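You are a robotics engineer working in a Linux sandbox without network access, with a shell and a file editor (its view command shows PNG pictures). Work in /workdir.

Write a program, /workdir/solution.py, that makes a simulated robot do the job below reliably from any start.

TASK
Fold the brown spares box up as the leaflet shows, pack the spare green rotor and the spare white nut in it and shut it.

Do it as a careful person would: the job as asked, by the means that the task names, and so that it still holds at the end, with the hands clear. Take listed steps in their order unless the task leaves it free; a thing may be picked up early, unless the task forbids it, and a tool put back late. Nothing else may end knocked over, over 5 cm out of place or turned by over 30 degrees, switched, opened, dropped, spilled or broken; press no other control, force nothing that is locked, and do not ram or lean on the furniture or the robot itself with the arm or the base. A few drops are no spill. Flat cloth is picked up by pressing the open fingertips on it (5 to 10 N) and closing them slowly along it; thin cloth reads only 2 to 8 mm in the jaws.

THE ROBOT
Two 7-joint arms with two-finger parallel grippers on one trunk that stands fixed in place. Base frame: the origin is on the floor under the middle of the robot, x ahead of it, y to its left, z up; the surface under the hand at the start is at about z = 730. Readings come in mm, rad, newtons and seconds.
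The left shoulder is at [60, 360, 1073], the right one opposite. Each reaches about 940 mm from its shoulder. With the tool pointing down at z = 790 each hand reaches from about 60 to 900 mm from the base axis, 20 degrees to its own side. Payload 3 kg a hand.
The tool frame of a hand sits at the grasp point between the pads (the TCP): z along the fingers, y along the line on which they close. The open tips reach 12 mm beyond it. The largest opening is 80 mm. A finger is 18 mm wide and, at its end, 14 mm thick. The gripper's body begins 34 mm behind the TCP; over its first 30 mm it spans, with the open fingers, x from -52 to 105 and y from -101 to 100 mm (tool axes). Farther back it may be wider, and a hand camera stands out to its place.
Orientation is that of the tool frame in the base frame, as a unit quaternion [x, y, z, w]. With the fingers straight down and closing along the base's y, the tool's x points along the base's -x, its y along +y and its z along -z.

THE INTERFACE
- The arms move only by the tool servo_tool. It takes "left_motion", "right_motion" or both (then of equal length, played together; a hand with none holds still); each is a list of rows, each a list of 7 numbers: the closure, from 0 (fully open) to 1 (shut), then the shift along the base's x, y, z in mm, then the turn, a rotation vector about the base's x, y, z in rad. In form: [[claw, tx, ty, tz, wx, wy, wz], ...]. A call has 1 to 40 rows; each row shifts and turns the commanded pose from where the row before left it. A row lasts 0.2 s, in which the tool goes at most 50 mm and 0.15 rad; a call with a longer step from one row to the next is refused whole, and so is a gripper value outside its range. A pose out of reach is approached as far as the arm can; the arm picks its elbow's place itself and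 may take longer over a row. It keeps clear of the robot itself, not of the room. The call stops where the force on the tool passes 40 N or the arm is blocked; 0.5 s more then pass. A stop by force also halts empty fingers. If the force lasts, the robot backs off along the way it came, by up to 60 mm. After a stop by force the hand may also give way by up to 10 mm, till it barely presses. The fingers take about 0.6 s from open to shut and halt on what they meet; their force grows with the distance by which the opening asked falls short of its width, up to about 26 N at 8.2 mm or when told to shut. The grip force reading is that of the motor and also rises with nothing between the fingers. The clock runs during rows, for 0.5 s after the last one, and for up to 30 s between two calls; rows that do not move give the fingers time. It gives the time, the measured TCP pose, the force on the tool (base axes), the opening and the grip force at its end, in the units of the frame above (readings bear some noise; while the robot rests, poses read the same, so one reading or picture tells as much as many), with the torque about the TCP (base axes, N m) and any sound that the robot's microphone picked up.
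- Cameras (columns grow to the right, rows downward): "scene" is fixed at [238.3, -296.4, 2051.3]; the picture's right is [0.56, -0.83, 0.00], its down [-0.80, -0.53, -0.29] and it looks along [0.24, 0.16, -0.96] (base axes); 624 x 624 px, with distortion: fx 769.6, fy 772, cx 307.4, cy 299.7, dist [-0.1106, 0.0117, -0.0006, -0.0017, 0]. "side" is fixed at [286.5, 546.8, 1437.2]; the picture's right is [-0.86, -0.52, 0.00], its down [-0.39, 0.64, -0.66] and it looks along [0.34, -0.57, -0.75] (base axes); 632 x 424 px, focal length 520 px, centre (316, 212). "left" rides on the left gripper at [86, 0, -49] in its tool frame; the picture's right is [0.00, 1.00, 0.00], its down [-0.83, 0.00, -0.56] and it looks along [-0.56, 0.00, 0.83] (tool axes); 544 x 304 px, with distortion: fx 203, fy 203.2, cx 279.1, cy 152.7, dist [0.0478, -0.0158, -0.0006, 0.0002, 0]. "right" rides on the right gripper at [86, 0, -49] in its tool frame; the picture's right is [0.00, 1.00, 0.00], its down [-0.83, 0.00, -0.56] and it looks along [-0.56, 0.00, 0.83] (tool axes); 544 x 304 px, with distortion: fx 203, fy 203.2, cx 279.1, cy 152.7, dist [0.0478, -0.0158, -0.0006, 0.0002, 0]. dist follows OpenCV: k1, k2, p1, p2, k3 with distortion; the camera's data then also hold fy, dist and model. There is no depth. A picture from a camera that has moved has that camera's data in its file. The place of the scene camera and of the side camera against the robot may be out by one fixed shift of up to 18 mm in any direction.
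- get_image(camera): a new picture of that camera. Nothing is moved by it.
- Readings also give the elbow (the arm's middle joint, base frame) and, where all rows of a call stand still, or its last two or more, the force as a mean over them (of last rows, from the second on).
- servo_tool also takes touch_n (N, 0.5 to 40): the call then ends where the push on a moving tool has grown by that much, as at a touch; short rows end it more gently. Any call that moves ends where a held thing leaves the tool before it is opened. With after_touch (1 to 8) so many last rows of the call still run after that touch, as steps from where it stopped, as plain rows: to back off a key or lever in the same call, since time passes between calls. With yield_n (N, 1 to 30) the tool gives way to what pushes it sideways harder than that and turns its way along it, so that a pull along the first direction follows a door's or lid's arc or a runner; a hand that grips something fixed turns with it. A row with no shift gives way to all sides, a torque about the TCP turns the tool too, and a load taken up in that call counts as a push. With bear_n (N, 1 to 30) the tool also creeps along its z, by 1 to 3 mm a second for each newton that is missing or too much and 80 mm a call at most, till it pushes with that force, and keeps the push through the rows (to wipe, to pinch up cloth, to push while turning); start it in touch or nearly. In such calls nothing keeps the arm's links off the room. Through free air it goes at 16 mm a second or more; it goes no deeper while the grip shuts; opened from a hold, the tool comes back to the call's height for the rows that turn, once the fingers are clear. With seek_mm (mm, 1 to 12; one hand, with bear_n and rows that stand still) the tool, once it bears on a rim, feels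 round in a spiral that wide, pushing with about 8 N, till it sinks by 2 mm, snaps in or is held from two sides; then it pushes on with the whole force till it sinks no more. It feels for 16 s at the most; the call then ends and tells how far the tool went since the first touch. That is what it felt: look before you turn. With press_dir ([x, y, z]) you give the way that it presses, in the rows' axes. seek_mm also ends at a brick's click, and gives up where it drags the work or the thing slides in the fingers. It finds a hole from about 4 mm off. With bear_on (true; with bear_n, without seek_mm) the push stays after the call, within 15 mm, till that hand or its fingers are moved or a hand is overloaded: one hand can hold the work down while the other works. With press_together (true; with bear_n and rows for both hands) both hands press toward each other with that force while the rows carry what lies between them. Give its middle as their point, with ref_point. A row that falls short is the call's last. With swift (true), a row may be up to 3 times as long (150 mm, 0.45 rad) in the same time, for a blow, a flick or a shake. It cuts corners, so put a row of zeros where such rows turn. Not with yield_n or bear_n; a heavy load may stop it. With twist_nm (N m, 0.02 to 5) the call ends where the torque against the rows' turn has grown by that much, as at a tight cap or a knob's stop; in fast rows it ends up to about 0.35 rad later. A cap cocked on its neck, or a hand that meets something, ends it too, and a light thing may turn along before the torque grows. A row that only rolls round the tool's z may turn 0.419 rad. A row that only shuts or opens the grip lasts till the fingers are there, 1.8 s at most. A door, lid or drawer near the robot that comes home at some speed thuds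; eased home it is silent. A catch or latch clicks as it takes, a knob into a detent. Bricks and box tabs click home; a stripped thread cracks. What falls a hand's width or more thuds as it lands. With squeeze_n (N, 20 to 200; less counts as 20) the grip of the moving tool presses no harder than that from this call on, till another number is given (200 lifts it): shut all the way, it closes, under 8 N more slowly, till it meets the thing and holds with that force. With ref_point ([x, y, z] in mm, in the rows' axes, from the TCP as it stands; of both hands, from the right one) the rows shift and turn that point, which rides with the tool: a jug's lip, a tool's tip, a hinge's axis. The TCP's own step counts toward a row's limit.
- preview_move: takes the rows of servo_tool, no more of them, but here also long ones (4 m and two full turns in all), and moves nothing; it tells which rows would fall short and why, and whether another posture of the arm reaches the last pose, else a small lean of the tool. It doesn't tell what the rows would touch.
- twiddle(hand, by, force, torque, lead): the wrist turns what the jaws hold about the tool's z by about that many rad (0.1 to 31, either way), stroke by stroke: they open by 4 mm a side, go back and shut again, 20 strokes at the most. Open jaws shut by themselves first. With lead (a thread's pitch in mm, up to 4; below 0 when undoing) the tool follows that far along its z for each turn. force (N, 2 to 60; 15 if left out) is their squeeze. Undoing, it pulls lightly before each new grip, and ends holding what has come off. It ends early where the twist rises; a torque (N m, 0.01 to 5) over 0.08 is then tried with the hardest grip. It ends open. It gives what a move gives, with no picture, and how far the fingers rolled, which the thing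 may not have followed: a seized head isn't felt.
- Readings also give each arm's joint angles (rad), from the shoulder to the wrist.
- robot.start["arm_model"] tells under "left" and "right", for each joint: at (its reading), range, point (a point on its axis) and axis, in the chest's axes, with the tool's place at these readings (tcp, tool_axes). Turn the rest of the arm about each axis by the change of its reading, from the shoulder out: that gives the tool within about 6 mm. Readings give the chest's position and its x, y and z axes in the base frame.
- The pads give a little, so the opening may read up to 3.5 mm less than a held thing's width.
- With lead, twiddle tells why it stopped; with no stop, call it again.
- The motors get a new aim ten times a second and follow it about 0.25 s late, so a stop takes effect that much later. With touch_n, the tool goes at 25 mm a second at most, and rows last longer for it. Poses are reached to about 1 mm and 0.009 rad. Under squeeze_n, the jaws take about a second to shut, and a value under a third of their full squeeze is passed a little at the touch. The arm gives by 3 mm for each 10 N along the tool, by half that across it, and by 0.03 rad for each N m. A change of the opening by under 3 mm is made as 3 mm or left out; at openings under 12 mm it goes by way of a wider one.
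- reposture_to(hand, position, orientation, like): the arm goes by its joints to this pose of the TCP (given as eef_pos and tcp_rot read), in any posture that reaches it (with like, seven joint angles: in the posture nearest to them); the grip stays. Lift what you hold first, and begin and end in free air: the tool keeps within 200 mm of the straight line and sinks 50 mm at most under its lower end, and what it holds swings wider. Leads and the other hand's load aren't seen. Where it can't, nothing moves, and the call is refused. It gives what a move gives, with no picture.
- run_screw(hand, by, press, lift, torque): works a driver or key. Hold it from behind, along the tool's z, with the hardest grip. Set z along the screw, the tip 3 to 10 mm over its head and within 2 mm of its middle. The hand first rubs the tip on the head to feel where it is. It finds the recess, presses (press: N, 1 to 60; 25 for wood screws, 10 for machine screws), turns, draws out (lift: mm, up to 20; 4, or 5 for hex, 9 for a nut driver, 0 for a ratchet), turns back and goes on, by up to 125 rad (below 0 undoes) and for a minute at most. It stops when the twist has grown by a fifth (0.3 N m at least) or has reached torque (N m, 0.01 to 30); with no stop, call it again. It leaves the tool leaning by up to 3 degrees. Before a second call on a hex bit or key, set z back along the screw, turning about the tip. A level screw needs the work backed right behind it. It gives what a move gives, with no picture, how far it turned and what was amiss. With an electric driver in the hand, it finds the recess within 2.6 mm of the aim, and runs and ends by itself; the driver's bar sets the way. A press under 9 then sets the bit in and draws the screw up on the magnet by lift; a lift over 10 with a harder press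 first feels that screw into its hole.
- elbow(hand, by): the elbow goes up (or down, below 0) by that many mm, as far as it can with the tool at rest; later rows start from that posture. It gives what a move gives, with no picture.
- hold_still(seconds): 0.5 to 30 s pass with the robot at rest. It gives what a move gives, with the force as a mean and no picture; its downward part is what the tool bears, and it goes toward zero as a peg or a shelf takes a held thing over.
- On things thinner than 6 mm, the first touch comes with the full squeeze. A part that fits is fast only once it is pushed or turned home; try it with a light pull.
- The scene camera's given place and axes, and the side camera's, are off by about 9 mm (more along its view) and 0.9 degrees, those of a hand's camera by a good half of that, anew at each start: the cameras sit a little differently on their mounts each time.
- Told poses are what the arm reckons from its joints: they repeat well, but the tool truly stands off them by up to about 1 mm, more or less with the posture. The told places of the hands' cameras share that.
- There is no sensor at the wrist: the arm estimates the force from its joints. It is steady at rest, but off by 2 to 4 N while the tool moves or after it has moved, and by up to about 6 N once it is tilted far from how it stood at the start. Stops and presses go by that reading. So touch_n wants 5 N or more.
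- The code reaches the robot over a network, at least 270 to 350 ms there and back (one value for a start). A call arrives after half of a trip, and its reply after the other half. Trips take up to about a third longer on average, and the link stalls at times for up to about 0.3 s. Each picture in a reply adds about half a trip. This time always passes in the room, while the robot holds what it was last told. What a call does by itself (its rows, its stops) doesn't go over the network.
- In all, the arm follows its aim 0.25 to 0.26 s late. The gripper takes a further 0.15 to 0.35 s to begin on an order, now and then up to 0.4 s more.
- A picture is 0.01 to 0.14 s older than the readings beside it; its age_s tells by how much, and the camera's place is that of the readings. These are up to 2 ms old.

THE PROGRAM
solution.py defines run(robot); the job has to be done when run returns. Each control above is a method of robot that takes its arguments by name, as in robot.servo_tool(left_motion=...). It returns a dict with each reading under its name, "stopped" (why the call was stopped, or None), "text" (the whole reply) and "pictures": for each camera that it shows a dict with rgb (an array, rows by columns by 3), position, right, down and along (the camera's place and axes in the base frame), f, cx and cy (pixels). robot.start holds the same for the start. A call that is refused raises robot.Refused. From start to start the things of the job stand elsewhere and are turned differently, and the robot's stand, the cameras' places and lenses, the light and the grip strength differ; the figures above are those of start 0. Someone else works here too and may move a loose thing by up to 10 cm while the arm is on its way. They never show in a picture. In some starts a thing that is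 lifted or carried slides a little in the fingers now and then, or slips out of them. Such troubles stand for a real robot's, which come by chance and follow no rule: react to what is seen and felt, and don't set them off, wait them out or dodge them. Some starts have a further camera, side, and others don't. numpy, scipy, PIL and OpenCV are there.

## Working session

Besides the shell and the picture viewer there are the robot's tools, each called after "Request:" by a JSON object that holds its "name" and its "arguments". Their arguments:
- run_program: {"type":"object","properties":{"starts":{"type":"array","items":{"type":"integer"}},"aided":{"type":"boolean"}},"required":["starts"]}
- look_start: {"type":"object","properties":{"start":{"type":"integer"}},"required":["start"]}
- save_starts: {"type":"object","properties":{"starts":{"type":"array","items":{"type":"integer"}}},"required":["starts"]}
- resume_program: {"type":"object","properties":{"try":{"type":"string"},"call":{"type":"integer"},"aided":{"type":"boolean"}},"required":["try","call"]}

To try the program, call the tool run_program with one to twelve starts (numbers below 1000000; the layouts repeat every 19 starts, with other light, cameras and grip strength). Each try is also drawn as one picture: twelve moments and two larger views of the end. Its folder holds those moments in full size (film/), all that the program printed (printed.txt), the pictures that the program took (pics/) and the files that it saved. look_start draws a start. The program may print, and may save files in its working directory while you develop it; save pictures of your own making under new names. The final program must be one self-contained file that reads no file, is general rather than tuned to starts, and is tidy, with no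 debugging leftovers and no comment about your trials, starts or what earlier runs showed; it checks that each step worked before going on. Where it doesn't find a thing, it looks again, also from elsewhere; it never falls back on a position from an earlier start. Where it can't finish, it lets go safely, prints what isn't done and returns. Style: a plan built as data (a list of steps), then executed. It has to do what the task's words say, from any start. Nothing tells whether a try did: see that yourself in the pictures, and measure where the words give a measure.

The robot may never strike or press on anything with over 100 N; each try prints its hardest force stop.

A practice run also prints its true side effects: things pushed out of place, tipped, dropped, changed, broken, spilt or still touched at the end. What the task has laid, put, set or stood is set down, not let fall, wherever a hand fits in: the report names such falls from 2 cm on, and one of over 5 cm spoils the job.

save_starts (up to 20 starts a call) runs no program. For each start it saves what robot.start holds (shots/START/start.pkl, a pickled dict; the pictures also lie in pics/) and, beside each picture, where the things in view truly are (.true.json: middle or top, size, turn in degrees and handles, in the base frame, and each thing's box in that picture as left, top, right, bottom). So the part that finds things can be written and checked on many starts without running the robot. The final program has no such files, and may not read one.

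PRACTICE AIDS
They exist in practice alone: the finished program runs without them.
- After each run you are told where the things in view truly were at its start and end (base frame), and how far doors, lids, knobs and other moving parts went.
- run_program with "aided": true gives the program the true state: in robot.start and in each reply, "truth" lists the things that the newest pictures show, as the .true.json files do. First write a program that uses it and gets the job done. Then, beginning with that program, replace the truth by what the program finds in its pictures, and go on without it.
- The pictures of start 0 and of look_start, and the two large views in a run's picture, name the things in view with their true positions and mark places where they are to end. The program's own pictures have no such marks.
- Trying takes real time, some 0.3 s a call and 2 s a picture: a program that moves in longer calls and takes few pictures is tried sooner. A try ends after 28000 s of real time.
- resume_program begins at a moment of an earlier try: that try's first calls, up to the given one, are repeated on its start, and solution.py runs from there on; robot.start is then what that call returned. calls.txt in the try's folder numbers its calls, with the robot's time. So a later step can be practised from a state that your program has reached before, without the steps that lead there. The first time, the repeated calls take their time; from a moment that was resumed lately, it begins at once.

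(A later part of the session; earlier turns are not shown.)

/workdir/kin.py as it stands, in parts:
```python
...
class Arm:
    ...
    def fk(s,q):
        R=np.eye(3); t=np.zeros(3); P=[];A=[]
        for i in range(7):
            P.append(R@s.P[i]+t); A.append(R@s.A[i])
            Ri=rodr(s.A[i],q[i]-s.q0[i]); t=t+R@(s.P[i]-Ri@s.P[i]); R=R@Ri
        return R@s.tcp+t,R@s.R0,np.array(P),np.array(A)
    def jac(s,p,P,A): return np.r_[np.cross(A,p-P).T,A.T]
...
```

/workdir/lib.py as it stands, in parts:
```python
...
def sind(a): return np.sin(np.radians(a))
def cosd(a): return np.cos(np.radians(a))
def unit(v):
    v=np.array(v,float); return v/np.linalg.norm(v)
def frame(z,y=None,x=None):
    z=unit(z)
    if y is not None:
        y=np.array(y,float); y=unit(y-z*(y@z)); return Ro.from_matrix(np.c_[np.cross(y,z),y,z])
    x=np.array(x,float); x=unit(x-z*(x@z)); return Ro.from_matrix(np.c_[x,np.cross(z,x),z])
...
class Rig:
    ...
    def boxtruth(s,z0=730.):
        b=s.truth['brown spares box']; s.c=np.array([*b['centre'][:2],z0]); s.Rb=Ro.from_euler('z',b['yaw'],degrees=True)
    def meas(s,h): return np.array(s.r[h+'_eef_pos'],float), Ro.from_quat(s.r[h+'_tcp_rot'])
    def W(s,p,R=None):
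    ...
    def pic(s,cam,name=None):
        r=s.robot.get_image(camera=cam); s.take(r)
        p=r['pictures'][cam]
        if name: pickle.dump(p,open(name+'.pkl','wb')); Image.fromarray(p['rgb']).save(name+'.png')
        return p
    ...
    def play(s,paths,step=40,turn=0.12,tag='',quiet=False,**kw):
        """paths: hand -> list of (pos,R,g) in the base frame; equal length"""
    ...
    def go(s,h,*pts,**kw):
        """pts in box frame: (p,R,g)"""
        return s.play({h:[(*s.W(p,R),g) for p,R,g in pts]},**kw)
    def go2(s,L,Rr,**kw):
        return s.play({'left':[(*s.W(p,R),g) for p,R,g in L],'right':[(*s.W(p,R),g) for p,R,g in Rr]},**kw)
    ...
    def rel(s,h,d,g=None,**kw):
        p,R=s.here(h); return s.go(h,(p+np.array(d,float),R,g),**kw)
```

View /workdir/my/a.png

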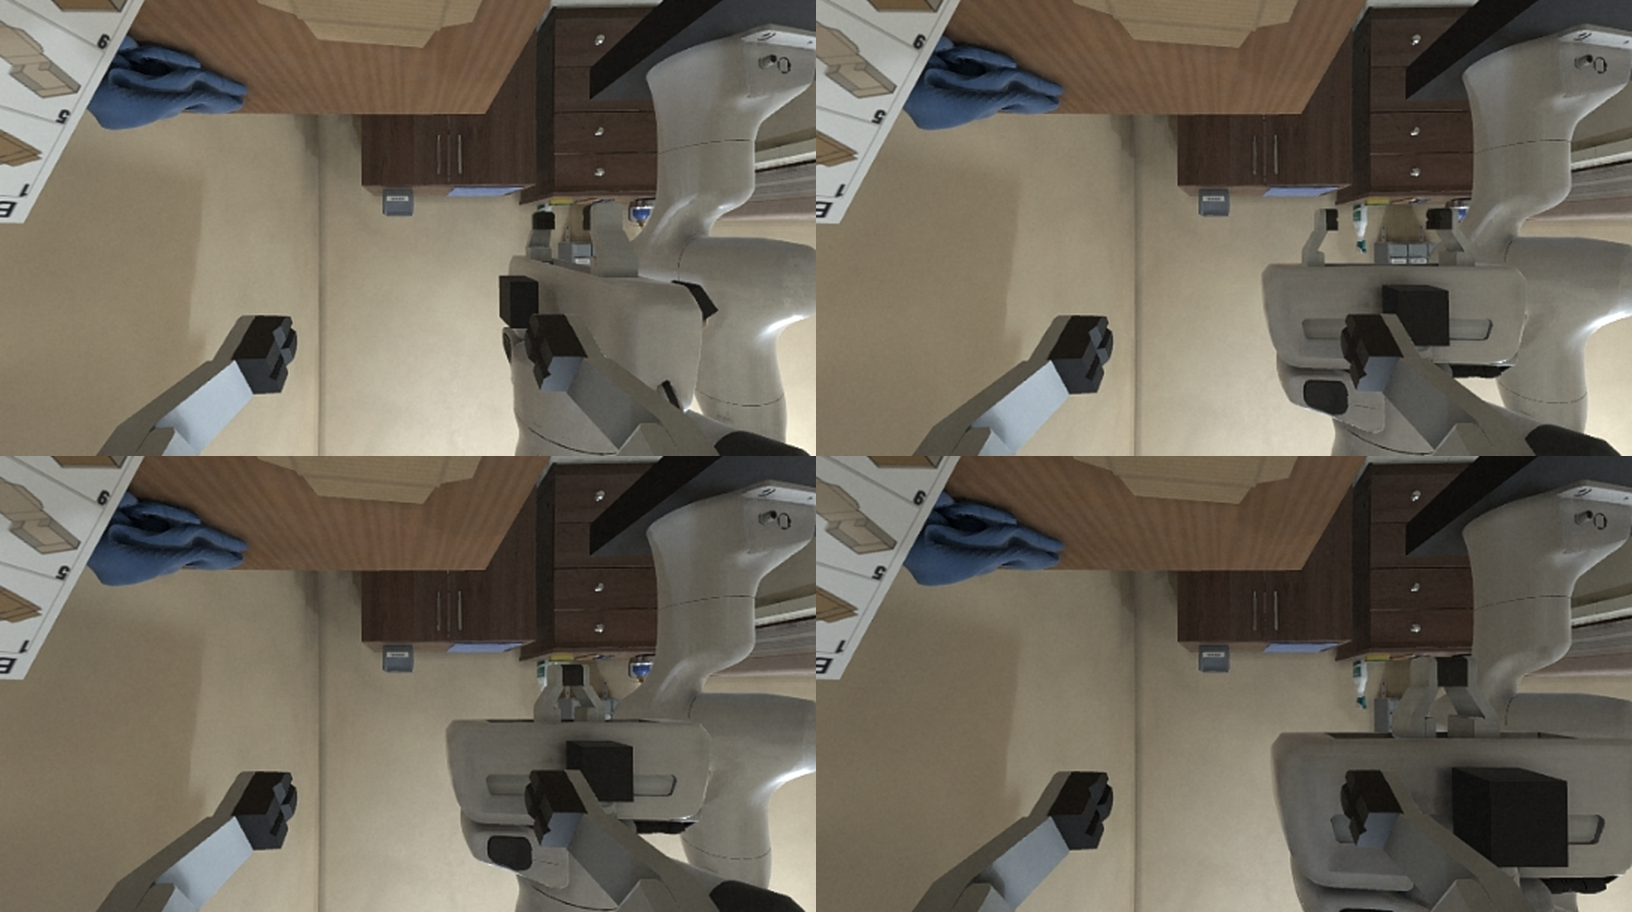

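```bash
cd /workdir; cat >> kin.py <<'E'

def hand_boxes(w=0.):
    """(lo,hi) boxes in the tool frame"""
    g=w/2
    B=[((-9,g,-8),(9,g+14,11.7)),((-9,-g-14,-8),(9,-g,11.7)),
       ((-10.5,g,-34),(10.5,g+26,-8)),((-10.5,-g-26,-34),(10.5,-g,-8)),
       ((-22,-101,-50),(22,100,-34)),((-32,-103,-112),(32,101,-50)),
       ((-52,-22,-93),(-29,22,-49)),((30,-22,-70),(105,22,-38)),
       ((-45,-45,-160),(45,45,-100))]
    return [(np.array(a,float),np.array(b,float)) for a,b in B]
def box_pts(lo,hi,d=12):
    ax=[np.linspace(lo[i],hi[i],max(2,int((hi[i]-lo[i])/d)+2)) for i in range(3)]
    P=np.stack(np.meshgrid(*ax,indexing='ij'),-1).reshape(-1,3)
    return P[((np.abs(P-lo)<1e-6)|(np.abs(P-hi)<1e-6)).sum(1)>=1]
_c={}
def hand_pts(w):
    k=round(w)
    if k not in _c: _c[k]=np.vstack([box_pts(*b) for b in hand_boxes(w)])
    return _c[k]
def sdf(P,boxes):
    out=np.full(len(P),1e9)
    for lo,hi in boxes:
        q=np.maximum(lo-P,P-hi); out=np.minimum(out,np.linalg.norm(np.maximum(q,0),axis=1)+np.minimum(q.max(1),0))
    return out
def hand_gap(a,b):
    (p,R,w),(p2,R2,w2)=a,b
    d1=sdf((hand_pts(w)@R.T+p-p2)@R2,hand_boxes(w2)).min()
    d2=sdf((hand_pts(w2)@R2.T+p2-p)@R,hand_boxes(w)).min()
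    return min(d1,d2)
def segd(a,b,c,d):
    t=np.linspace(0,1,25)[:,None]; P=a+(b-a)*t
    u=d-c; k=np.clip((P-c)@u/max(u@u,1e-9),0,1)[:,None]
    return np.linalg.norm(P-c-u*k,axis=1).min()
E
cat > solution.py <<'E'
import sys; sys.path.insert(0,'/workdir')
from lib import *
from kin import *
def run(robot):
    G=Rig(robot); G.strict=False
    rng=np.random.default_rng(1); out=[]
    q=dict(quiet=True)
    def rnd(sg):
        z=unit([rng.uniform(-.15,.6),-sg*rng.uniform(-.1,.6),-1]); a=rng.choice([0,0,90,-45,45])*sg
        return frame(z,x=[-cosd(a),sind(a),0])
    for i in range(26):
        c=np.array([rng.uniform(450,600),rng.uniform(-50,50),860.]); a=rng.uniform(-100,100)
        d=np.array([sind(a),cosd(a),0]); RL,RR=rnd(1),rnd(-1)
        sep=340
        while sep>40 and hand_gap((c+d*(sep-10)/2,RL.as_matrix(),0),(c-d*(sep-10)/2,RR.as_matrix(),0))>15: sep-=10
        Y=np.array([0,1,0])
        r=G.play({'left':[(c+d*130+Y*170,RL,1)],'right':[(c-d*130-Y*170,RR,1)]},step=50,turn=.15,**q)
        if 'out of reach' in r['text']: continue
        r=G.play({'left':[(c+d*150,RL,1),(c+d*sep/2,RL,1)],'right':[(c-d*150,RR,1),(c-d*sep/2,RR,1)]},step=20,**q)
        out.append((r['text'],r['left_joint angles'],r['right_joint angles'],sep))
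        pickle.dump(out,open('cal.pkl','wb'))
        G.play({h:[(G.meas(h)[0]+Y*s*120,G.meas(h)[1],1)] for h,s in (('left',1),('right',-1))},step=50,**q)
E
```

```text
(no output)
```

Request:
{"name": "run_program", "arguments": {"starts": [7]}}

```text
start 7: the program ran to its end; ended at 217 s after 78 calls; force stops 0; side effects: none; picture: runs/018_start7/film.png
truly, at the start (base frame, mm): brown spares box middle [641.0, -5.0, 731.0], turned 3.0 degrees; spare green rotor middle [570.0, -367.0, 746.0], turned 75.0 degrees; brown spares box inside top [641.0, -3.0, 733.0], turned 3.0 degrees; spare white nut middle [633.0, -439.0, 743.0], turned 45.0 degrees; brown spares box left back ear middle [514.0, 100.0, 731.0], turned to 0.0 degrees (shut 90.0, open 0.0); brown spares box left side middle [520.0, -12.0, 731.0], turned to 0.0 degrees (shut 90.0, open 0.0); brown spares box back wall middle [634.0, 108.0, 731.0], turned to -0.0 degrees (shut 90.0, open 0.0); brown spares box left lid wing middle [517.0, 212.0, 731.0], turned to 0.0 degrees (shut 90.0, open 0.0); grey tray middle [590.0, -395.0, 735.0], turned 45.0 degrees; brown spares box left front ear middle [527.0, -127.0, 731.0], turned to -0.0 degrees (shut 90.0, open 0.0); brown spares box lid middle [627.0, 216.0, 731.0], turned to 0.0 degrees (shut 90.0, open 0.0); brown spares box front wall middle [647.0, -118.0, 731.0], turned to -0.0 degrees (shut 90.0, open 0.0); brown spares box wall top middle [649.0, -145.0, 731.0], turned to -0.0 degrees (shut 90.0, open 0.0); brown spares box inner wall middle [651.0, -172.0, 731.0], turned to 0.0 degrees (shut 90.0, open 0.0); brown spares box right back ear middle [754.0, 115.0, 731.0], turned to 0.0 degrees (shut 90.0, open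 0.0); brown spares box right side middle [761.0, 2.0, 731.0], turned to 0.0 degrees (shut 90.0, open 0.0)
truly, at the end (base frame, mm): brown spares box middle [641.0, -5.0, 731.0], turned 3.0 degrees; spare green rotor middle [570.0, -367.0, 746.0], turned 75.0 degrees; brown spares box inside top [641.0, -3.0, 733.0], turned 3.0 degrees; spare white nut middle [633.0, -439.0, 743.0], turned 45.0 degrees; brown spares box back wall middle [634.0, 108.0, 731.0], turned to -0.0 degrees (shut 90.0, open 0.0); brown spares box lid middle [627.0, 216.0, 731.0], turned to 0.0 degrees (shut 90.0, open 0.0); brown spares box left front ear middle [527.0, -127.0, 731.0], turned to -0.0 degrees (shut 90.0, open 0.0); brown spares box left lid wing middle [517.0, 212.0, 731.0], turned to 0.0 degrees (shut 90.0, open 0.0); brown spares box left back ear middle [514.0, 100.0, 731.0], turned to 0.0 degrees (shut 90.0, open 0.0); brown spares box right lid wing middle [738.0, 226.0, 731.0], turned to 0.0 degrees (shut 90.0, open 0.0); brown spares box right back ear middle [754.0, 115.0, 731.0], turned to 0.0 degrees (shut 90.0, open 0.0); brown spares box lid flap middle [621.0, 319.0, 731.0], turned to 0.0 degrees (shut 90.0, open 0.0); brown spares box left side middle [520.0, -12.0, 731.0], turned to 0.0 degrees (shut 90.0, open 0.0); brown spares box inner wall middle [651.0, -172.0, 731.0], turned to 0.0 degrees (shut 90.0, open 0.0); brown spares box wall top middle [649.0, -145.0, 731.0], turned to -0.0 degrees (shut 90.0, open 0.0); brown spares box front wall middle [647.0, -118.0, 731.0], turned to -0.0 degrees (shut 90.0, open 0.0)
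truly, parts that move: brown spares box left back ear turns from 90 (shut) to 0 (open) degrees: 0 at the start, 0 to 0 on the way, 0 at the end; brown spares box left side turns from 90 (shut) to 0 (open) degrees: 0 at the start, 0 to 0 on the way, 0 at the end; brown spares box back wall turns from 90 (shut) to 0 (open) degrees: -0 at the start, -0 to -0 on the way, -0 at the end; brown spares box left lid wing turns from 90 (shut) to 0 (open) degrees: 0 at the start, 0 to 0 on the way, 0 at the end; brown spares box left front ear turns from 90 (shut) to 0 (open) degrees: -0 at the start, -0 to -0 on the way, -0 at the end; brown spares box lid turns from 90 (shut) to 0 (open) degrees: 0 at the start, 0 to 0 on the way, 0 at the end; brown spares box front wall turns from 90 (shut) to 0 (open) degrees: -0 at the start, -0 to -0 on the way, -0 at the end; brown spares box wall top turns from 90 (shut) to 0 (open) degrees: -0 at the start, -0 to -0 on the way, -0 at the end
```

```bash
cd /workdir; cat > my/cal.py <<'E'
import sys,glob,re; sys.path.insert(0,'/workdir')
from kin import *
np.set_printoptions(precision=0,suppress=True,linewidth=200)
s=pickle.load(open('shots/7/start.pkl','rb'))
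A={h:Arm(s,h) for h in ('left','right')}
out=pickle.load(open(sorted(glob.glob('runs/*/cal.pkl'))[-1],'rb'))
for t,ql,qr,sep in out:
    S=[]
    for h,q in (('left',ql),('right',qr)):
        p,R,P,_=A[h].fk(q); S.append(dict(fore=(P[3],P[4]),w=(P[4],P[6]),hand=(P[6],p-R[:,2]*60),p=p,R=R))
    m=re.findall(r'out of reach.*',t)
    print(sep,int(np.linalg.norm(S[0]['p']-S[1]['p'])),np.array([segd(*S[0][a],*S[1][b]) for a in ('fore','w','hand') for b in ('fore','w','hand')]),int(hand_gap((S[0]['p'],S[0]['R'],0),(S[1]['p'],S[1]['R'],0))),[x[48:170] for x in m])
E
python3 my/cal.py
```

```text
170 172 [281. 266. 269. 205. 183. 189. 205. 172. 173.] 18 []
190 187 [335. 279. 279. 305. 199. 195. 305. 199. 193.] 16 []
150 150 [280. 280. 327. 194. 185. 193. 194. 183. 176.] 15 []
180 176 [310. 272. 272. 276. 180. 180. 276. 180. 178.] 14 []
180 341 [457. 396. 396. 419. 323. 323. 419. 323. 323.] 173 ['row 7 (row 7: joint 2, 7 at its end (1 is at the shoulder); short by 11.0 mm and 0.017 rad)']
80 79 [324. 282. 277. 253. 163. 150. 253. 151. 129.] 20 []
180 179 [306. 251. 251. 266. 158. 158. 266. 158. 158.] 25 []
170 171 [303. 240. 239. 299. 197. 185. 312. 197. 184.] 19 []
130 129 [312. 303. 309. 216. 191. 188. 216. 181. 168.] 14 []
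100 99 [278. 277. 293. 231. 191. 174. 231. 178. 154.] 17 []
160 162 [235. 235. 291. 224. 216. 211. 234. 214. 198.] 18 []
170 169 [234. 234. 298. 185. 180. 200. 185. 180. 190.] 17 []
140 135 [250. 250. 315. 175. 168. 188. 175. 168. 168.] 11 []
200 194 [367. 354. 357. 295. 242. 242. 294. 226. 223.] 17 []
170 168 [256. 256. 301. 240. 219. 210. 246. 217. 199.] 16 []
200 199 [314. 286. 286. 289. 205. 205. 289. 204. 202.] 19 []
130 124 [288. 288. 323. 186. 177. 189. 186. 170. 165.] 16 []
200 199 [281. 255. 256. 268. 182. 182. 274. 182. 182.] 12 []
160 166 [224. 224. 313. 156. 154. 192. 156. 154. 178.] 29 ['row 12 (row 12: the arm would meet the other arm; short by 13.0 mm and 0.0 rad)']
150 155 [231. 231. 287. 183. 179. 202. 183. 179. 185.] 27 []
130 133 [326. 313. 309. 255. 197. 181. 255. 193. 170.] 19 []
180 180 [341. 273. 273. 330. 222. 214. 335. 219. 205.] 14 []
220 218 [323. 260. 258. 317. 225. 222. 325. 224. 219.] 16 []
170 168 [261. 231. 226. 264. 205. 192. 300. 206. 188.] 18 []
200 211 [199. 215. 285. 177. 190. 233. 183. 193. 224.] 30 ['row 12 (row 12: the arm would meet the other arm; short by 9.0 mm and 0.0 rad)']
180 180 [334. 281. 281. 316. 214. 205. 317. 213. 200.] 13 []
```

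```bash
cd /workdir; cat > solution.py <<'E'
import sys; sys.path.insert(0,'/workdir')
from lib import *
def run(robot):
    G=Rig(robot); G.boxtruth()
    D=[0,0,-1]
    RX=frame(D,x=[-1,0,0]); RY=frame(D,x=[0,1,0])
    q=dict(quiet=True)
    G.go('left',([-165,200,250],RX,1),**q)
    G.pic('scene')
    G.go('left',([-168,20,150],RX,1),([-168,20,25],RX,1),**q)
    RR=frame([-sind(10),sind(35),-cosd(35)],x=[0,-1,0])
    G.go('right',([0,-200,150],RR,1),([40,15,100],RR,1),([40,15,25],RR,1),**q)
    G.go('right',([40,15,17],RR,1),([37,15,6],RR,1),step=4)
    for R,off,nm in ((RX,8,'x'),(frame([sind(8),0,-cosd(8)],x=[-1,0,0]),6.5,'xlean'),(RY,14,'y')):
        def P(u,z,v=20): return ([u-off,v,z+11.7],R,1)
        G.go('left',P(-155,20),**q)
        for z0,dl in [(-0.5,5),(-0.5,8),(0.7,8)]:
            G.boxtruth()
            G.go('left',P(-151,8),P(-151,z0),step=4,**q)
            r=G.go('left',P(-145+dl,z0),step=2,tag=f'{nm} {z0} {dl}')
            if r['stopped']: continue
            G.go('left',*[P(-96.5-(48.5-dl)*cosd(a),z0+(48.5-dl)*sind(a)+min(a/5,2.5)) for a in (5,10,15)],step=8)
            G.go('left',P(-155,15),P(-155,25),step=10)
            if G.truth['LS']['now']>1.5:
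                G.go('left',P(-125,25),P(-125,1),P(-125,15),P(-155,15),step=10)
E
```

```text
(no output)
```

Request:
{"name": "run_program", "arguments": {"starts": [0], "aided": true}}

```text
start 0: the program ran to its end; ended at 84 s after 42 calls; force stops 1, the hardest at 40 N; side effects: spares box is still touched; picture: runs/019_start0/film.png
truly, at the start (base frame, mm): brown spares box middle [541.0, -29.0, 731.0], turned -7.0 degrees; spare green rotor middle [562.0, -396.0, 746.0], turned -139.0 degrees; brown spares box inside top [541.0, -27.0, 733.0], turned -7.0 degrees; spare white nut middle [550.0, -301.0, 743.0], turned -169.0 degrees; brown spares box right side middle [661.0, -43.0, 731.0], turned to 0.0 degrees (shut 90.0, open 0.0); brown spares box right back ear middle [674.0, 69.0, 731.0], turned to 0.0 degrees (shut 90.0, open 0.0); brown spares box back wall middle [554.0, 83.0, 731.0], turned to -0.0 degrees (shut 90.0, open 0.0); brown spares box right front ear middle [647.0, -157.0, 731.0], turned to -0.0 degrees (shut 90.0, open 0.0); brown spares box front wall middle [528.0, -142.0, 731.0], turned to -0.0 degrees (shut 90.0, open 0.0); brown spares box wall top middle [525.0, -169.0, 731.0], turned to -0.0 degrees (shut 90.0, open 0.0); brown spares box left side middle [421.0, -15.0, 731.0], turned to 0.0 degrees (shut 90.0, open 0.0); brown spares box right lid wing middle [677.0, 181.0, 731.0], turned to 0.0 degrees (shut 90.0, open 0.0); spares box leaflet middle [903.0, -4.0, 863.0], turned -87.0 degrees; brown spares box lid middle [567.0, 191.0, 731.0], turned to 0.0 degrees (shut 90.0, open 0.0); brown spares box inner wall middle [521.0, -196.0, 731.0], turned to 0.0 degrees (shut 90.0, open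 0.0); brown spares box left back ear middle [435.0, 97.0, 731.0], turned to 0.0 degrees (shut 90.0, open 0.0)
truly, at the end (base frame, mm): brown spares box middle [568.0, -32.0, 731.0], turned -10.0 degrees; spare green rotor middle [562.0, -396.0, 746.0], turned -139.0 degrees; brown spares box inside top [568.0, -30.0, 733.0], turned -10.0 degrees; spare white nut middle [550.0, -301.0, 743.0], turned -169.0 degrees; brown spares box left side middle [449.0, -11.0, 732.0], turned to 0.4 degrees (shut 90.0, open 0.0); brown spares box back wall middle [587.0, 80.0, 731.0], turned to 0.0 degrees (shut 90.0, open 0.0); brown spares box right side middle [687.0, -52.0, 732.0], turned to 1.3 degrees (shut 90.0, open 0.0); brown spares box left back ear middle [468.0, 100.0, 732.0], turned to -0.0 degrees (shut 90.0, open 0.0); brown spares box front wall middle [549.0, -143.0, 732.0], turned to 0.0 degrees (shut 90.0, open 0.0); brown spares box right back ear middle [706.0, 59.0, 732.0], turned to 0.1 degrees (shut 90.0, open 0.0); brown spares box left front ear middle [430.0, -125.0, 732.0], turned to 0.1 degrees (shut 90.0, open 0.0); brown spares box wall top middle [544.0, -170.0, 732.0], turned to 0.0 degrees (shut 90.0, open 0.0); brown spares box right front ear middle [667.0, -165.0, 732.0], turned to 0.1 degrees (shut 90.0, open 0.0); brown spares box inner wall middle [540.0, -197.0, 732.0], turned to -0.0 degrees (shut 90.0, open 0.0); brown spares box lid middle [605.0, 186.0, 732.0], turned to -0.0 degrees (shut 90.0, open 0.0); brown spares box left lid wing middle [497.0, 208.0, 732.0], turned to 0.0 degrees (shut 90.0, open 0.0)
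truly, parts that move: brown spares box right side turns from 90 (shut) to 0 (open) degrees: 0 at the start, 0 to 1.3 on the way, 1.3 at the end; brown spares box right back ear turns from 90 (shut) to 0 (open) degrees: 0 at the start, 0 to 0.1 on the way, 0.1 at the end; brown spares box back wall turns from 90 (shut) to 0 (open) degrees: -0 at the start, -0 to 0.4 on the way, 0 at the end; brown spares box right front ear turns from 90 (shut) to 0 (open) degrees: -0 at the start, -0 to 0.1 on the way, 0.1 at the end; brown spares box front wall turns from 90 (shut) to 0 (open) degrees: -0 at the start, -0 to -0 on the way, 0 at the end; brown spares box wall top turns from 90 (shut) to 0 (open) degrees: -0 at the start, -0 to -0 on the way, 0 at the end; brown spares box left side turns from 90 (shut) to 0 (open) degrees: 0 at the start, 0 to 5.9 on the way, 0.4 at the end; brown spares box right lid wing turns from 90 (shut) to 0 (open) degrees: 0 at the start, 0 to 0 on the way, 0 at the end
```

```bash
cd /workdir; C=200 my/L
```

```text
/workdir/runs/019_start0
[14]   R [39.7 15.6 17.6] e[ 2.7  0.6 11.6] F[-0.4 -1.2 21.1] T[-11  -2   9] w0.0 f17 |  box=[0 0 1] y-7 t0
[20] x -0.5 5  L [-152.4   19.9   11.6] e[-4.4 -0.1  0.4] F[-13.   -0.5   5.9] T[-5 18 -1] w0.0 f20 |  box=[1 0 1] y-7 t0
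[21]   L [-146.2   20.2   24.8] e[ 0.4  0.2 -0.2] F[-0.6 -2.2 -1.4] T[ 24   2 -12] w0.0 f21 | LS=1 box=[2 0 1] y-7 t0
[22]   L [-163.5   20.5   36.8] e[-0.5  0.5  0.1] F[-2.8 -2.2 -0.5] T[ 31 -22  -2] w0.0 f20 | LS=1 box=[2 0 1] y-7 t0
[27] x -0.5 8  L [-151.    20.5   11.5] e[-6.   0.5  0.3] F[-18.4  -0.8   4.8] T[ 6 -1 -1] w0.0 f21 | LS=0 box=[ 3 -1  1] y-7 t0
[28]   L [-143.1   20.7   23.7] e[ 0.5  0.7 -0.5] F[-2.6 -2.1  0.6] T[ 24 -20   7] w0.0 f20 | LS=1 box=[ 3 -1  1] y-7 t0
[30]   L [-163.    20.4   36.6] e[ 0.   0.4 -0.1] F[-0.8 -1.   0.5] T[17 -3 -5] w0.0 f20 | LS=1 box=[ 3 -1  1] y-7 t0
[34] x 0.7 8  L [-151.6   20.8   11.9] e[-6.6  0.8 -0.5] F[-21.9  -1.3   3.6] T[ 12 -11   6] w0.0 f20 |  box=[2 0 1] y-7 t0
[36]   L [-143.8   20.2   24.6] e[-0.2  0.2 -0.8] F[-0.7 -1.   0.6] T[11 -3  8] w0.0 f21 | LS=1 box=[2 0 1] y-7 t0
[39]   L [-162.    20.1   36.6] e[ 1.   0.1 -0.1] F[-1.4 -1.  -0.3] T[ 10 -18  -7] w0.0 f20 | LS=1 box=[2 0 1] y-7 t0
[44] xlean -0.5 5  L [-153.4   19.3   12.9] e[-6.9 -0.7  1.7] F[-19.6  -1.2   8.2] T[15 23 -2] w0.0 f21 | LS=1 box=[1 0 1] y-7 t0
[46]   L [-144.5   20.5   25.3] e[0.5 0.5 0.3] F[-1.7  0.8  0.4] T[ -6 -13 -13] w0.0 f20 |  box=[1 0 1] y-7 t0
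[47]   L [-161.3   21.    36.6] e[ 0.2  1.  -0.1] F[-1.8 -2.6 -0.2] T[ 34 -10  -7] w0.0 f21 |  box=[1 0 1] y-7 t0
[52] xlean -0.5 8  L [-151.    19.7   12.5] e[-7.5 -0.3  1.3] F[-20.2  -0.2   9.3] T[-1 29  3] w0.0 f20 |  box=[4 0 1] y-8 t0
[53]   L [-141.9   21.1   24.5] e[0.2 1.1 0.3] F[-2.3 -1.5 -1. ] T[ 13 -21  -1] w0.0 f20 |  box=[3 0 1] y-8 t0
[54]   L [-160.4   21.    37.6] e[1.1 1.  0.9] F[-0.9  0.5 -0.4] T[ -7  -8 -12] w0.0 f20 |  box=[2 0 1] y-8 t0
[59] xlean 0.7 8  L [-150.5   20.1   12.6] e[-7.   0.1  0.2] F[-20.8  -1.2   6.2] T[ 5 13  1] w0.0 f20 |  box=[4 0 1] y-8 t0
[60]   L [-141.2   20.6   25.3] e[ 0.9  0.6 -0.1] F[-2.6 -1.7 -0.1] T[19 -8 -7] w0.0 f20 |  box=[4 0 1] y-8 t0
[62]   L [-161.    20.6   36.9] e[0.5 0.6 0.2] F[-2.3 -1.5 -0.1] T[ 27 -15  -4] w0.0 f20 |  box=[3 0 1] y-8 t0
[70] y -0.5 5  L [-159.2   20.9   12.4] e[-5.2  0.9  1.2] F[-4.7 -3.1  1.7] T[ 46 -17  -6] w9.1 f0 stopped in row 5 (left hand): the force on the tool passed its limit at 40 N (the readings are from a
[74] y -0.5 8  L [-156.    20.    11.7] e[-5.  -0.   0.5] F[-15.7   1.8   6.9] T[ -3 -25   7] w0.6 f2 |  box=[ 3 -1  1] y-8 t0
[75]   L [-151.9   21.3   21.3] e[-2.3  1.3 -2.9] F[-6.8  4.1 -3.5] T[-15  13  22] w0.0 f0 | LS=5 RS=1 box=[ 6 -1  3] y-9 t1
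[76]   L [-168.6   19.8   35.9] e[ 0.4 -0.2 -0.8] F[-1.5 -1.4 -1.8] T[ 31 -12  -9] w0.0 f0 | LS=1 RS=1 box=[4 1 1] y-9 t0
[81] y 0.7 8  L [-153.5   20.4   11.8] e[-2.5  0.4 -0.6] F[-8.9  2.   2.4] T[ -1 -15  29] w0.0 f0 | RS=1 box=[ 5 -1  1] y-9 t0
[82]   L [-151.3   21.2   22.4] e[-1.7  1.2 -3. ] F[-7.2  1.1 -2.6] T[ 20 -11  25] w0.0 f0 | LS=6 RS=1 box=[ 7 -1  4] y-10 t1
[84]   L [-168.1   19.9   36.5] e[ 0.9 -0.1 -0.2] F[-1.  -3.  -1.2] T[36 -6 -8] w0.0 f0 | RS=1 box=[5 0 1] y-10 t0
```

```bash
cd /workdir; cat > my/lay.py <<'E'
import json,glob,pickle,numpy as np
def truth(i):
    T={}
    for f in glob.glob(f'/workdir/shots/{i}/pics/*.true.json'):
        for t in json.load(open(f))['things']: T[t['name']]=t
    return T
def rect(t):
    a=np.radians(t['yaw']); R=np.array([[np.cos(a),-np.sin(a)],[np.sin(a),np.cos(a)]])
    return np.array(t['centre'][:2])+(np.array([[1,1],[1,-1],[-1,-1],[-1,1]])*np.array(t['size'][:2])/2)@R.T
if __name__=='__main__':
    from PIL import Image,ImageDraw
    im=Image.new('RGB',(5*330,4*330),'white'); d=ImageDraw.Draw(im)
    for i in range(19):
        T=truth(i); b=T['brown spares box']; a=np.radians(b['yaw']);R=np.array([[np.cos(a),np.sin(a)],[-np.sin(a),np.cos(a)]])
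        B=lambda P:(np.atleast_2d(P)[:,:2]-b['centre'][:2])@R.T
        o=np.array([(i%5)*330+150,(i//5)*330+150])
        S=lambda P:[tuple(o+0.3*np.array([-v,-u])) for u,v in P]
        d.polygon(S([(145,141),(145,-146),(97,-146),(97,-194),(-97,-194),(-97,-146),(-145,-146),(-145,141),(-133,298),(-80,346),(80,346),(133,298)]),outline='brown')
        d.text(tuple(o),f"{i} x{b['centre'][0]:.0f} y{b['yaw']:.0f}",fill='black')
        for n,t in T.items():
            if 'brown' in n: continue
            if 'size' in t and 'centre' in t: d.polygon(S(B(rect(t))),outline='blue' if 'leaf' in n else 'green' if 'spare' in n else 'gray')
            elif 'corners' in t: d.polygon(S(B(t['corners'])),outline='orange')
        for y in (360,-360): p=S(B([60,y]))[0]; d.ellipse([p[0]-3,p[1]-3,p[0]+3,p[1]+3],fill='red')
    im.save('my/a.png')
E
python3 my/lay.py
```

```text
(no output)
```

View /workdir/my/a.png

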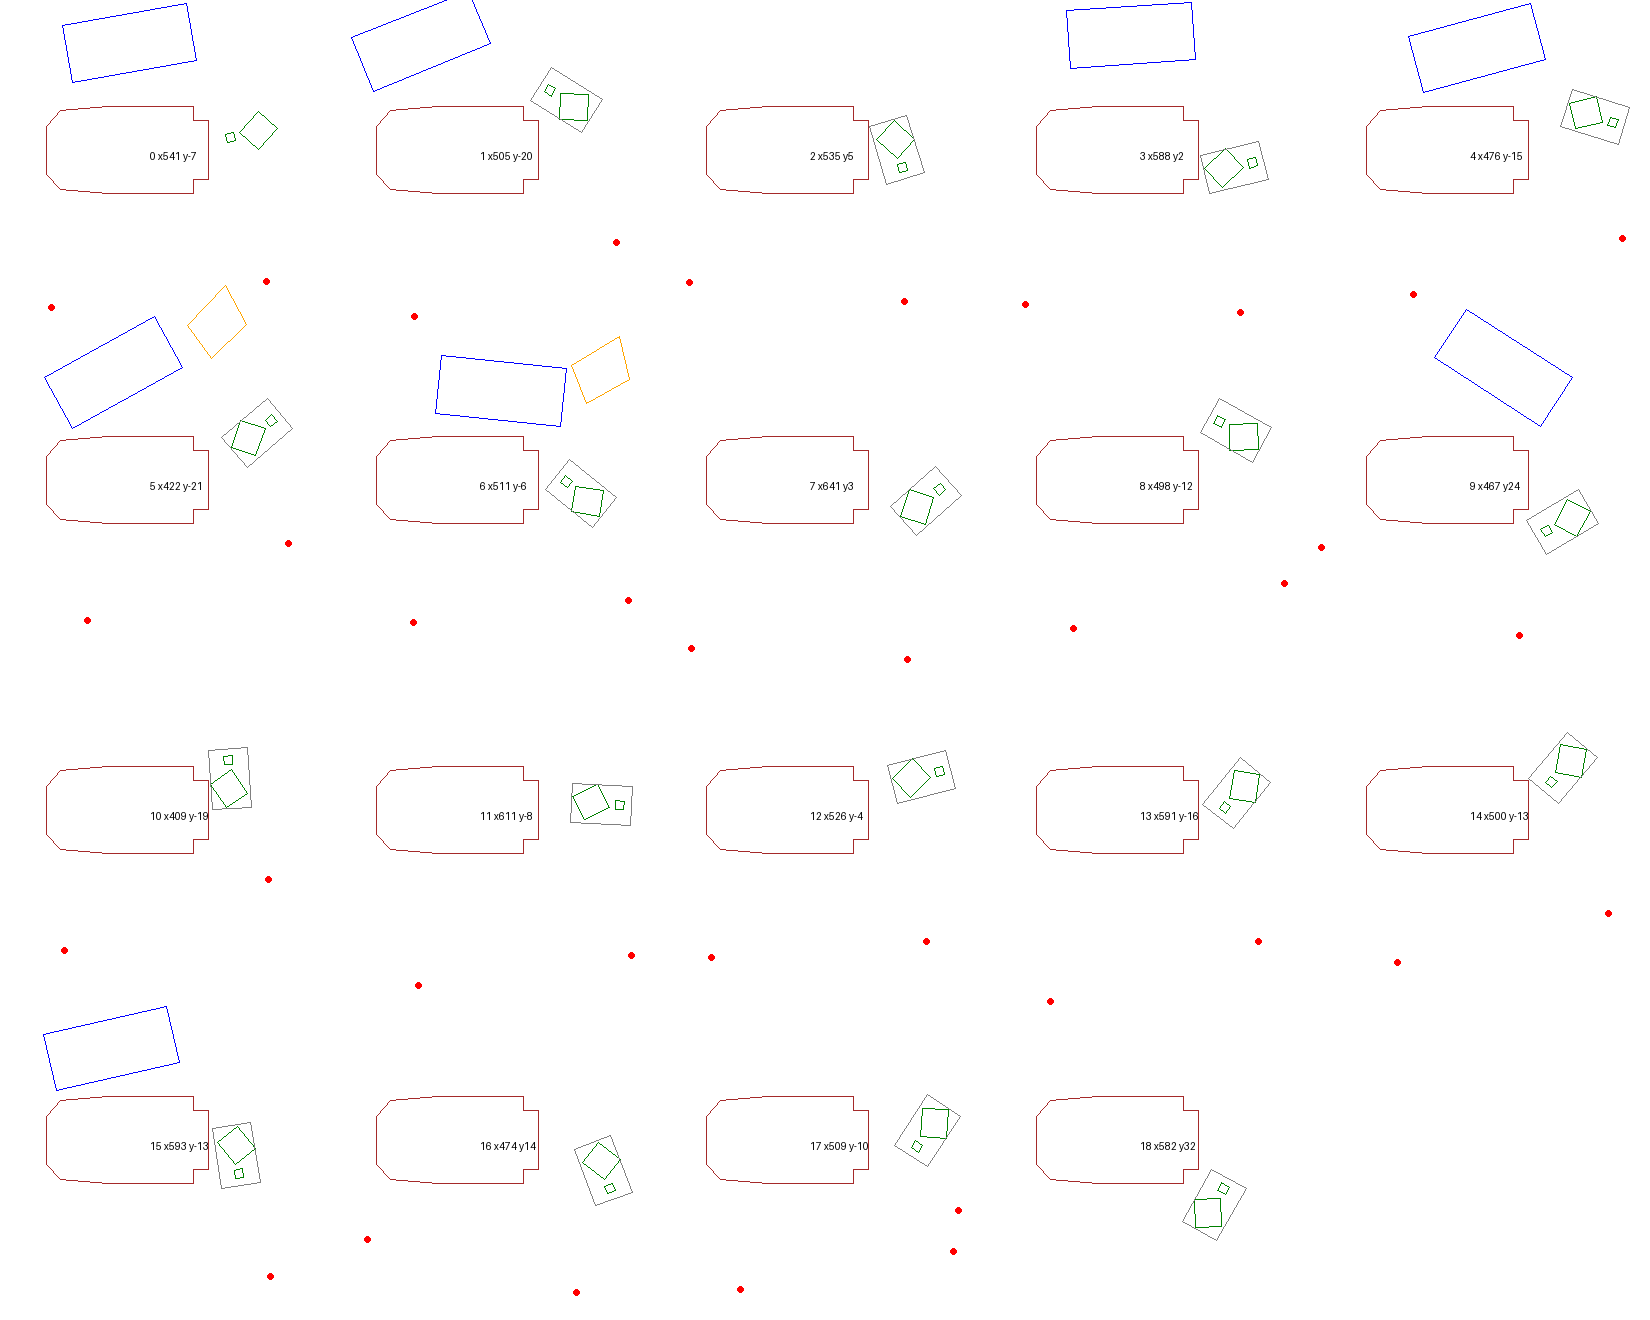

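```bash
cd /workdir; cat > my/stiff.py <<'E'
import sys,glob; sys.path.insert(0,'/workdir')
from kin import *
from scipy.optimize import nnls
np.set_printoptions(precision=2,suppress=True,linewidth=200)
rows=[]
for fn in sorted(glob.glob('runs/*/data.pkl')):
    n=int(fn.split('start')[1].split('/')[0])%19
    s=pickle.load(open(f'shots/{n}/start.pkl','rb')); A={h:Arm(s,h) for h in ('left','right')}
    f=open(fn,'rb'); ok=True
    while 1:
        try: r,c,t=pickle.load(f)
        except EOFError: break
        if r['stopped']: break
        for h in A:
            F=np.array(r[h+'_force']); T=np.array(r[h+'_ft_torque'])
            if np.linalg.norm(F)<7: continue
            e=np.array(r[h+'_eef_pos'])-c[h][0]; w=(Ro.from_quat(r[h+'_tcp_rot'])*Ro.from_quat(c[h][1]).inv()).as_rotvec()
            p,R,P,Ax=A[h].fk(np.array(r[h+'_joint angles'])); J=A[h].jac(p,P,Ax); J[:3]/=1000
            rows.append((J,np.r_[F,T],np.r_[e,w*300],fn[5:8]+h[0]))
M=[];y=[]
for J,W,e,_ in rows:
    tau=J.T@W; M.append(J*tau*np.r_[1000,1000,1000,300,300,300][:,None]); y.append(e)
c,_=nnls(np.vstack(M),np.concatenate(y)); print(len(rows),'K',1/np.maximum(c,1e-9))
seen=set()
for m,(J,W,e,n) in zip(M,rows):
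    k=(n,tuple(np.round(W[:3]/6)))
    if k in seen: continue
    seen.add(k)
    if len(seen)<26: print(n,W[:3],e,m@c)
print('rms',np.sqrt(np.mean((np.vstack(M)@c-np.concatenate(y)).reshape(-1,6)**2,0)))
E
python3 my/stiff.py
```

```text
57 K [ 1343.51  1001.92  2489.92 13774.75   695.05   292.4     51.68]
015r [-1.8 -0.7 21.7] [ 3.29 -0.03 11.6  -1.09 -2.26  0.09] [ 3.51  2.31  7.95  1.82 -3.02 -0.12]
015r [-1.5 -0.5 20.8] [ 0.    0.    0.   -0.07 -0.8  -0.25] [ 3.41  2.23  7.69  1.75 -2.93 -0.15]
016r [-5.4 -1.7 25.6] [ 2.55  0.32 12.7  -1.09 -2.26  0.09] [ 3.27  3.07  8.64  2.18 -2.7  -0.08]
016l [-12.    1.2   2. ] [-4.39 -0.1   1.6   0.55  2.09 -0.3 ] [-3.6  -1.5  -1.1  -0.21  2.92 -1.73]
016r [-1.4  0.2 23.1] [ 1.    0.1   0.    0.38 -1.08 -0.85] [ 3.91  2.53  8.66  1.84 -3.28 -0.46]
016l [-17.7   0.7   8.2] [-5.19 -0.02  2.1   0.95  1.64  0.15] [-4.61 -2.64 -0.88 -0.79  3.61 -1.27]
017l [-10.4   1.2   2.9] [-1.97 -0.11  0.2   0.67  1.16 -1.77] [-2.37 -0.35 -1.05  1.11  1.12 -0.87]
017l [-19.7   3.2   3.8] [-5.84  0.57  0.3   0.75  2.36 -2.37] [-4.87 -0.07 -2.68  2.67  2.64 -1.92]
017r [14.2 -4.  -2.3] [ 4.44 -3.77  1.   -0.15 -2.4  -0.57] [ 4.26 -3.74  2.41  0.59 -2.81 -2.05]
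017l [-26.8   3.5   7.8] [-8.41  0.84  0.3   1.42  3.52 -2.97] [-6.3  -0.75 -2.88  3.07  3.12 -2.9 ]
017r [20.9 -5.1 -3.1] [ 7.21 -6.24  2.3  -0.26 -4.19 -1.77] [ 6.19 -5.1   3.75  0.97 -4.23 -2.81]
017l [-23.4   5.6  -0.8] [-8.28  2.87 -3.77  2.69  4.64 -2.97] [-6.7   1.37 -4.89  4.51  4.41 -2.38]
017r [22.3 -6.1 -3.7] [ 8.65 -6.24  3.15 -0.97 -5.95 -1.77] [ 6.56 -5.84  3.69  0.91 -4.41 -2.99]
019r [-0.5 -1.1 21.1] [ 2.75  0.22 11.6  -0.64 -2.54 -0.51] [ 3.92  1.85  7.95  1.69 -3.77  0.27]
019l [-13.    1.1   5.9] [-4.34  0.41  0.4   0.64  0.56 -0.57] [-2.77 -0.89 -0.83  1.02  1.09 -1.68]
019r [ 1.3 -0.2 19.1] [ 3.75  0.12 11.5  -0.8  -3.5  -0.33] [ 4.28  1.35  7.69  1.33 -3.84 -0.38]
019l [-18.4   1.5   4.8] [-5.92  1.28  0.3   0.71  1.76 -1.17] [-4.43 -0.78 -1.99  1.96  2.07 -2.34]
019r [ 6.7 -0.9 16.9] [ 5.85 -0.58 11.7  -0.66 -5.29 -1.8 ] [ 5.89 -0.4   7.87  0.73 -5.23 -0.9 ]
019l [-21.9   1.4   3.6] [-6.42  1.58 -0.5   1.31  1.72 -1.77] [-5.6  -0.71 -2.84  2.6   2.78 -2.35]
019r [11.5 -0.6 14.8] [ 7.35 -1.18 11.8  -0.74 -6.1  -2.05] [ 7.1  -1.8   7.83  0.06 -5.2  -2.88]
019r [ 9.2 -1.6 17.3] [ 6.75 -1.28 11.8  -1.02 -4.86 -1.64] [ 6.8  -1.24  8.21  0.42 -5.35 -2.02]
019l [-20.1   2.3   9.3] [-7.51  0.66  1.3   0.57  3.95 -2.44] [-3.63 -1.87 -0.86  0.94  0.95 -2.33]
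rms [1.42 1.43 4.08 1.62 1.17 0.71]
```

```bash
cd /workdir; sed -i 's/            p,R,P,Ax=A/            if np.linalg.norm(e)<0.12*np.linalg.norm(F): continue\n            p,R,P,Ax=A/; s/if len(seen)<26/if len(seen)%2/' my/stiff.py; python3 my/stiff.py
```

```text
50 K [2.05e+03 7.89e+02 1.46e+03 1.00e+09 1.39e+03 3.31e+02 1.00e+09]
015r [-1.8 -0.7 21.7] [ 3.29 -0.03 11.6  -1.09 -2.26  0.09] [ 4.19  2.89  9.92  2.23 -4.1   0.38]
016l [-12.    1.2   2. ] [-4.39 -0.1   1.6   0.55  2.09 -0.3 ] [-3.71 -1.5  -1.4  -0.25  2.97 -1.19]
017l [-10.4   1.2   2.9] [-1.97 -0.11  0.2   0.67  1.16 -1.77] [-2.43 -0.62 -1.09  0.87  1.19 -1.18]
017r [14.2 -4.  -2.3] [ 4.44 -3.77  1.   -0.15 -2.4  -0.57] [ 4.11 -3.82  2.54  0.15 -2.79 -1.6 ]
017r [20.9 -5.1 -3.1] [ 7.21 -6.24  2.3  -0.26 -4.19 -1.77] [ 5.99 -5.23  3.98  0.34 -4.2  -2.23]
017r [22.3 -6.1 -3.7] [ 8.65 -6.24  3.15 -0.97 -5.95 -1.77] [ 6.32 -6.02  3.85  0.23 -4.33 -2.52]
019l [-13.    1.1   5.9] [-4.34  0.41  0.4   0.64  0.56 -0.57] [-2.85 -1.29 -0.77  0.7   1.16 -1.59]
019l [-18.4   1.5   4.8] [-5.92  1.28  0.3   0.71  1.76 -1.17] [-4.58 -1.27 -2.08  1.54  2.23 -2.21]
019l [-21.9   1.4   3.6] [-6.42  1.58 -0.5   1.31  1.72 -1.77] [-5.81 -1.26 -3.05  2.11  3.01 -2.62]
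019r [ 9.2 -1.6 17.3] [ 6.75 -1.28 11.8  -1.02 -4.86 -1.64] [ 7.31 -0.78 10.08  0.67 -5.98 -1.82]
rms [1.28 1.58 1.83 1.75 1.2  0.64]
```

```bash
cd /workdir; python3 - <<'E'
s=open('lib.py').read()
s=s.replace("""        b=s.truth['brown spares box']; s.c=np.array([*b['centre'][:2],z0]); s.Rb=Ro.from_euler('z',b['yaw'],degrees=True)
""","""        b=s.truth['brown spares box']; s.c=np.array([*b['centre'][:2],z0]); yaw=[b['yaw']]
        for n,o in (('LS',90),('RS',-90),('FW',180),('BW',0)):
            if n in s.fresh:
                a=s.fresh[n]['axis']; yaw.append((np.degrees(np.arctan2(a[1],a[0]))-o+180)%360-180)
        s.Rb=Ro.from_euler('z',np.mean(yaw),degrees=True)
""")
s+='''
D=[0,0,-1]
Q=dict(quiet=True)
def tool(yaw=0,fwd=0,side=0):
    """yaw 0: camera toward the robot; fwd: tips lean away from the robot; side: tips lean to +v"""
    return Ro.from_euler('x',side,degrees=True)*Ro.from_euler('y',-fwd,degrees=True)*Ro.from_euler('z',yaw,degrees=True)*frame(D,x=[-1,0,0])
def at(p,R,pt=(0,0,11.7),g=1):
    """pose that puts the tool-frame point pt at p"""
    return (np.array(p,float)-R.apply(pt),R,g)
def hold(G,h,u,v,R,g=0,depth=11,z=3,pt=(0,0,11.7),via=70):
    sh=G.B([60,360 if h=='left' else -360,730]); d=np.array([u,v,0])-sh; d[2]=0; d=unit(d)
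    G.go(h,at([u,v,z+via],R,pt,g),at([u,v,z+8],R,pt,g),**Q)
    return G.go(h,at([u,v,z],R,pt,g),at(np.array([u,v,z-depth])-0.3*depth*d,R,pt,g),step=5,tag='hold')
'''
open('lib.py','w').write(s)
E
cat > solution.py <<'E'
import sys; sys.path.insert(0,'/workdir')
from lib import *
def run(robot):
    G=Rig(robot); G.boxtruth()
    R=tool()
    G.go('left',([-165,200,250],R,0),**Q)
    G.pic('scene'); G.boxtruth()
    for sg in (1,-1):
        hold(G,'left',sg*85,30,R)
        def P(v,z): return ([sg*116,v-14,z+11.7],R,1)
        G.go('right',P(-153,100),P(-153,8),**Q)
        G.go('right',P(-153,0.5),step=4)
        dl=4
        G.go('right',P(-146.5+dl,0.5),step=2)
        G.go('right',*[P(-86-(60.5-dl)*cosd(a),0.5+(60.5-dl)*sind(a)+min(a/5,1.5)) for a in (6,14,22,30,38,45)],step=10)
        G.go('right',P(-160,42),P(-160,100))
        G.rel('left',[0,0,60],**Q); G.boxtruth()
    G.go2([at([-170,-60,100],R),at([-155,-120,60],R)],[at([155,-150,100],R),at([155,-120,60],R)],**Q)
    G.pic('scene'); G.pic('side')
    def PL(u,z,v=-120): return ([-u-9,v,z+11.7],R,1)
    def PR(u,z,v=-120): return ([u+9,v,z+11.7],R,1)
    G.go2([PL(150,5)],[PR(150,5)],step=20)
    for u,z in ((140,5),(136,5),(132,8),(126,14),(120,20),(113,25),(150,25)):
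        G.go2([PL(u,z)],[PR(u,z)],step=3,tag=f'u{u}')
E
```

```text
(no output)
```

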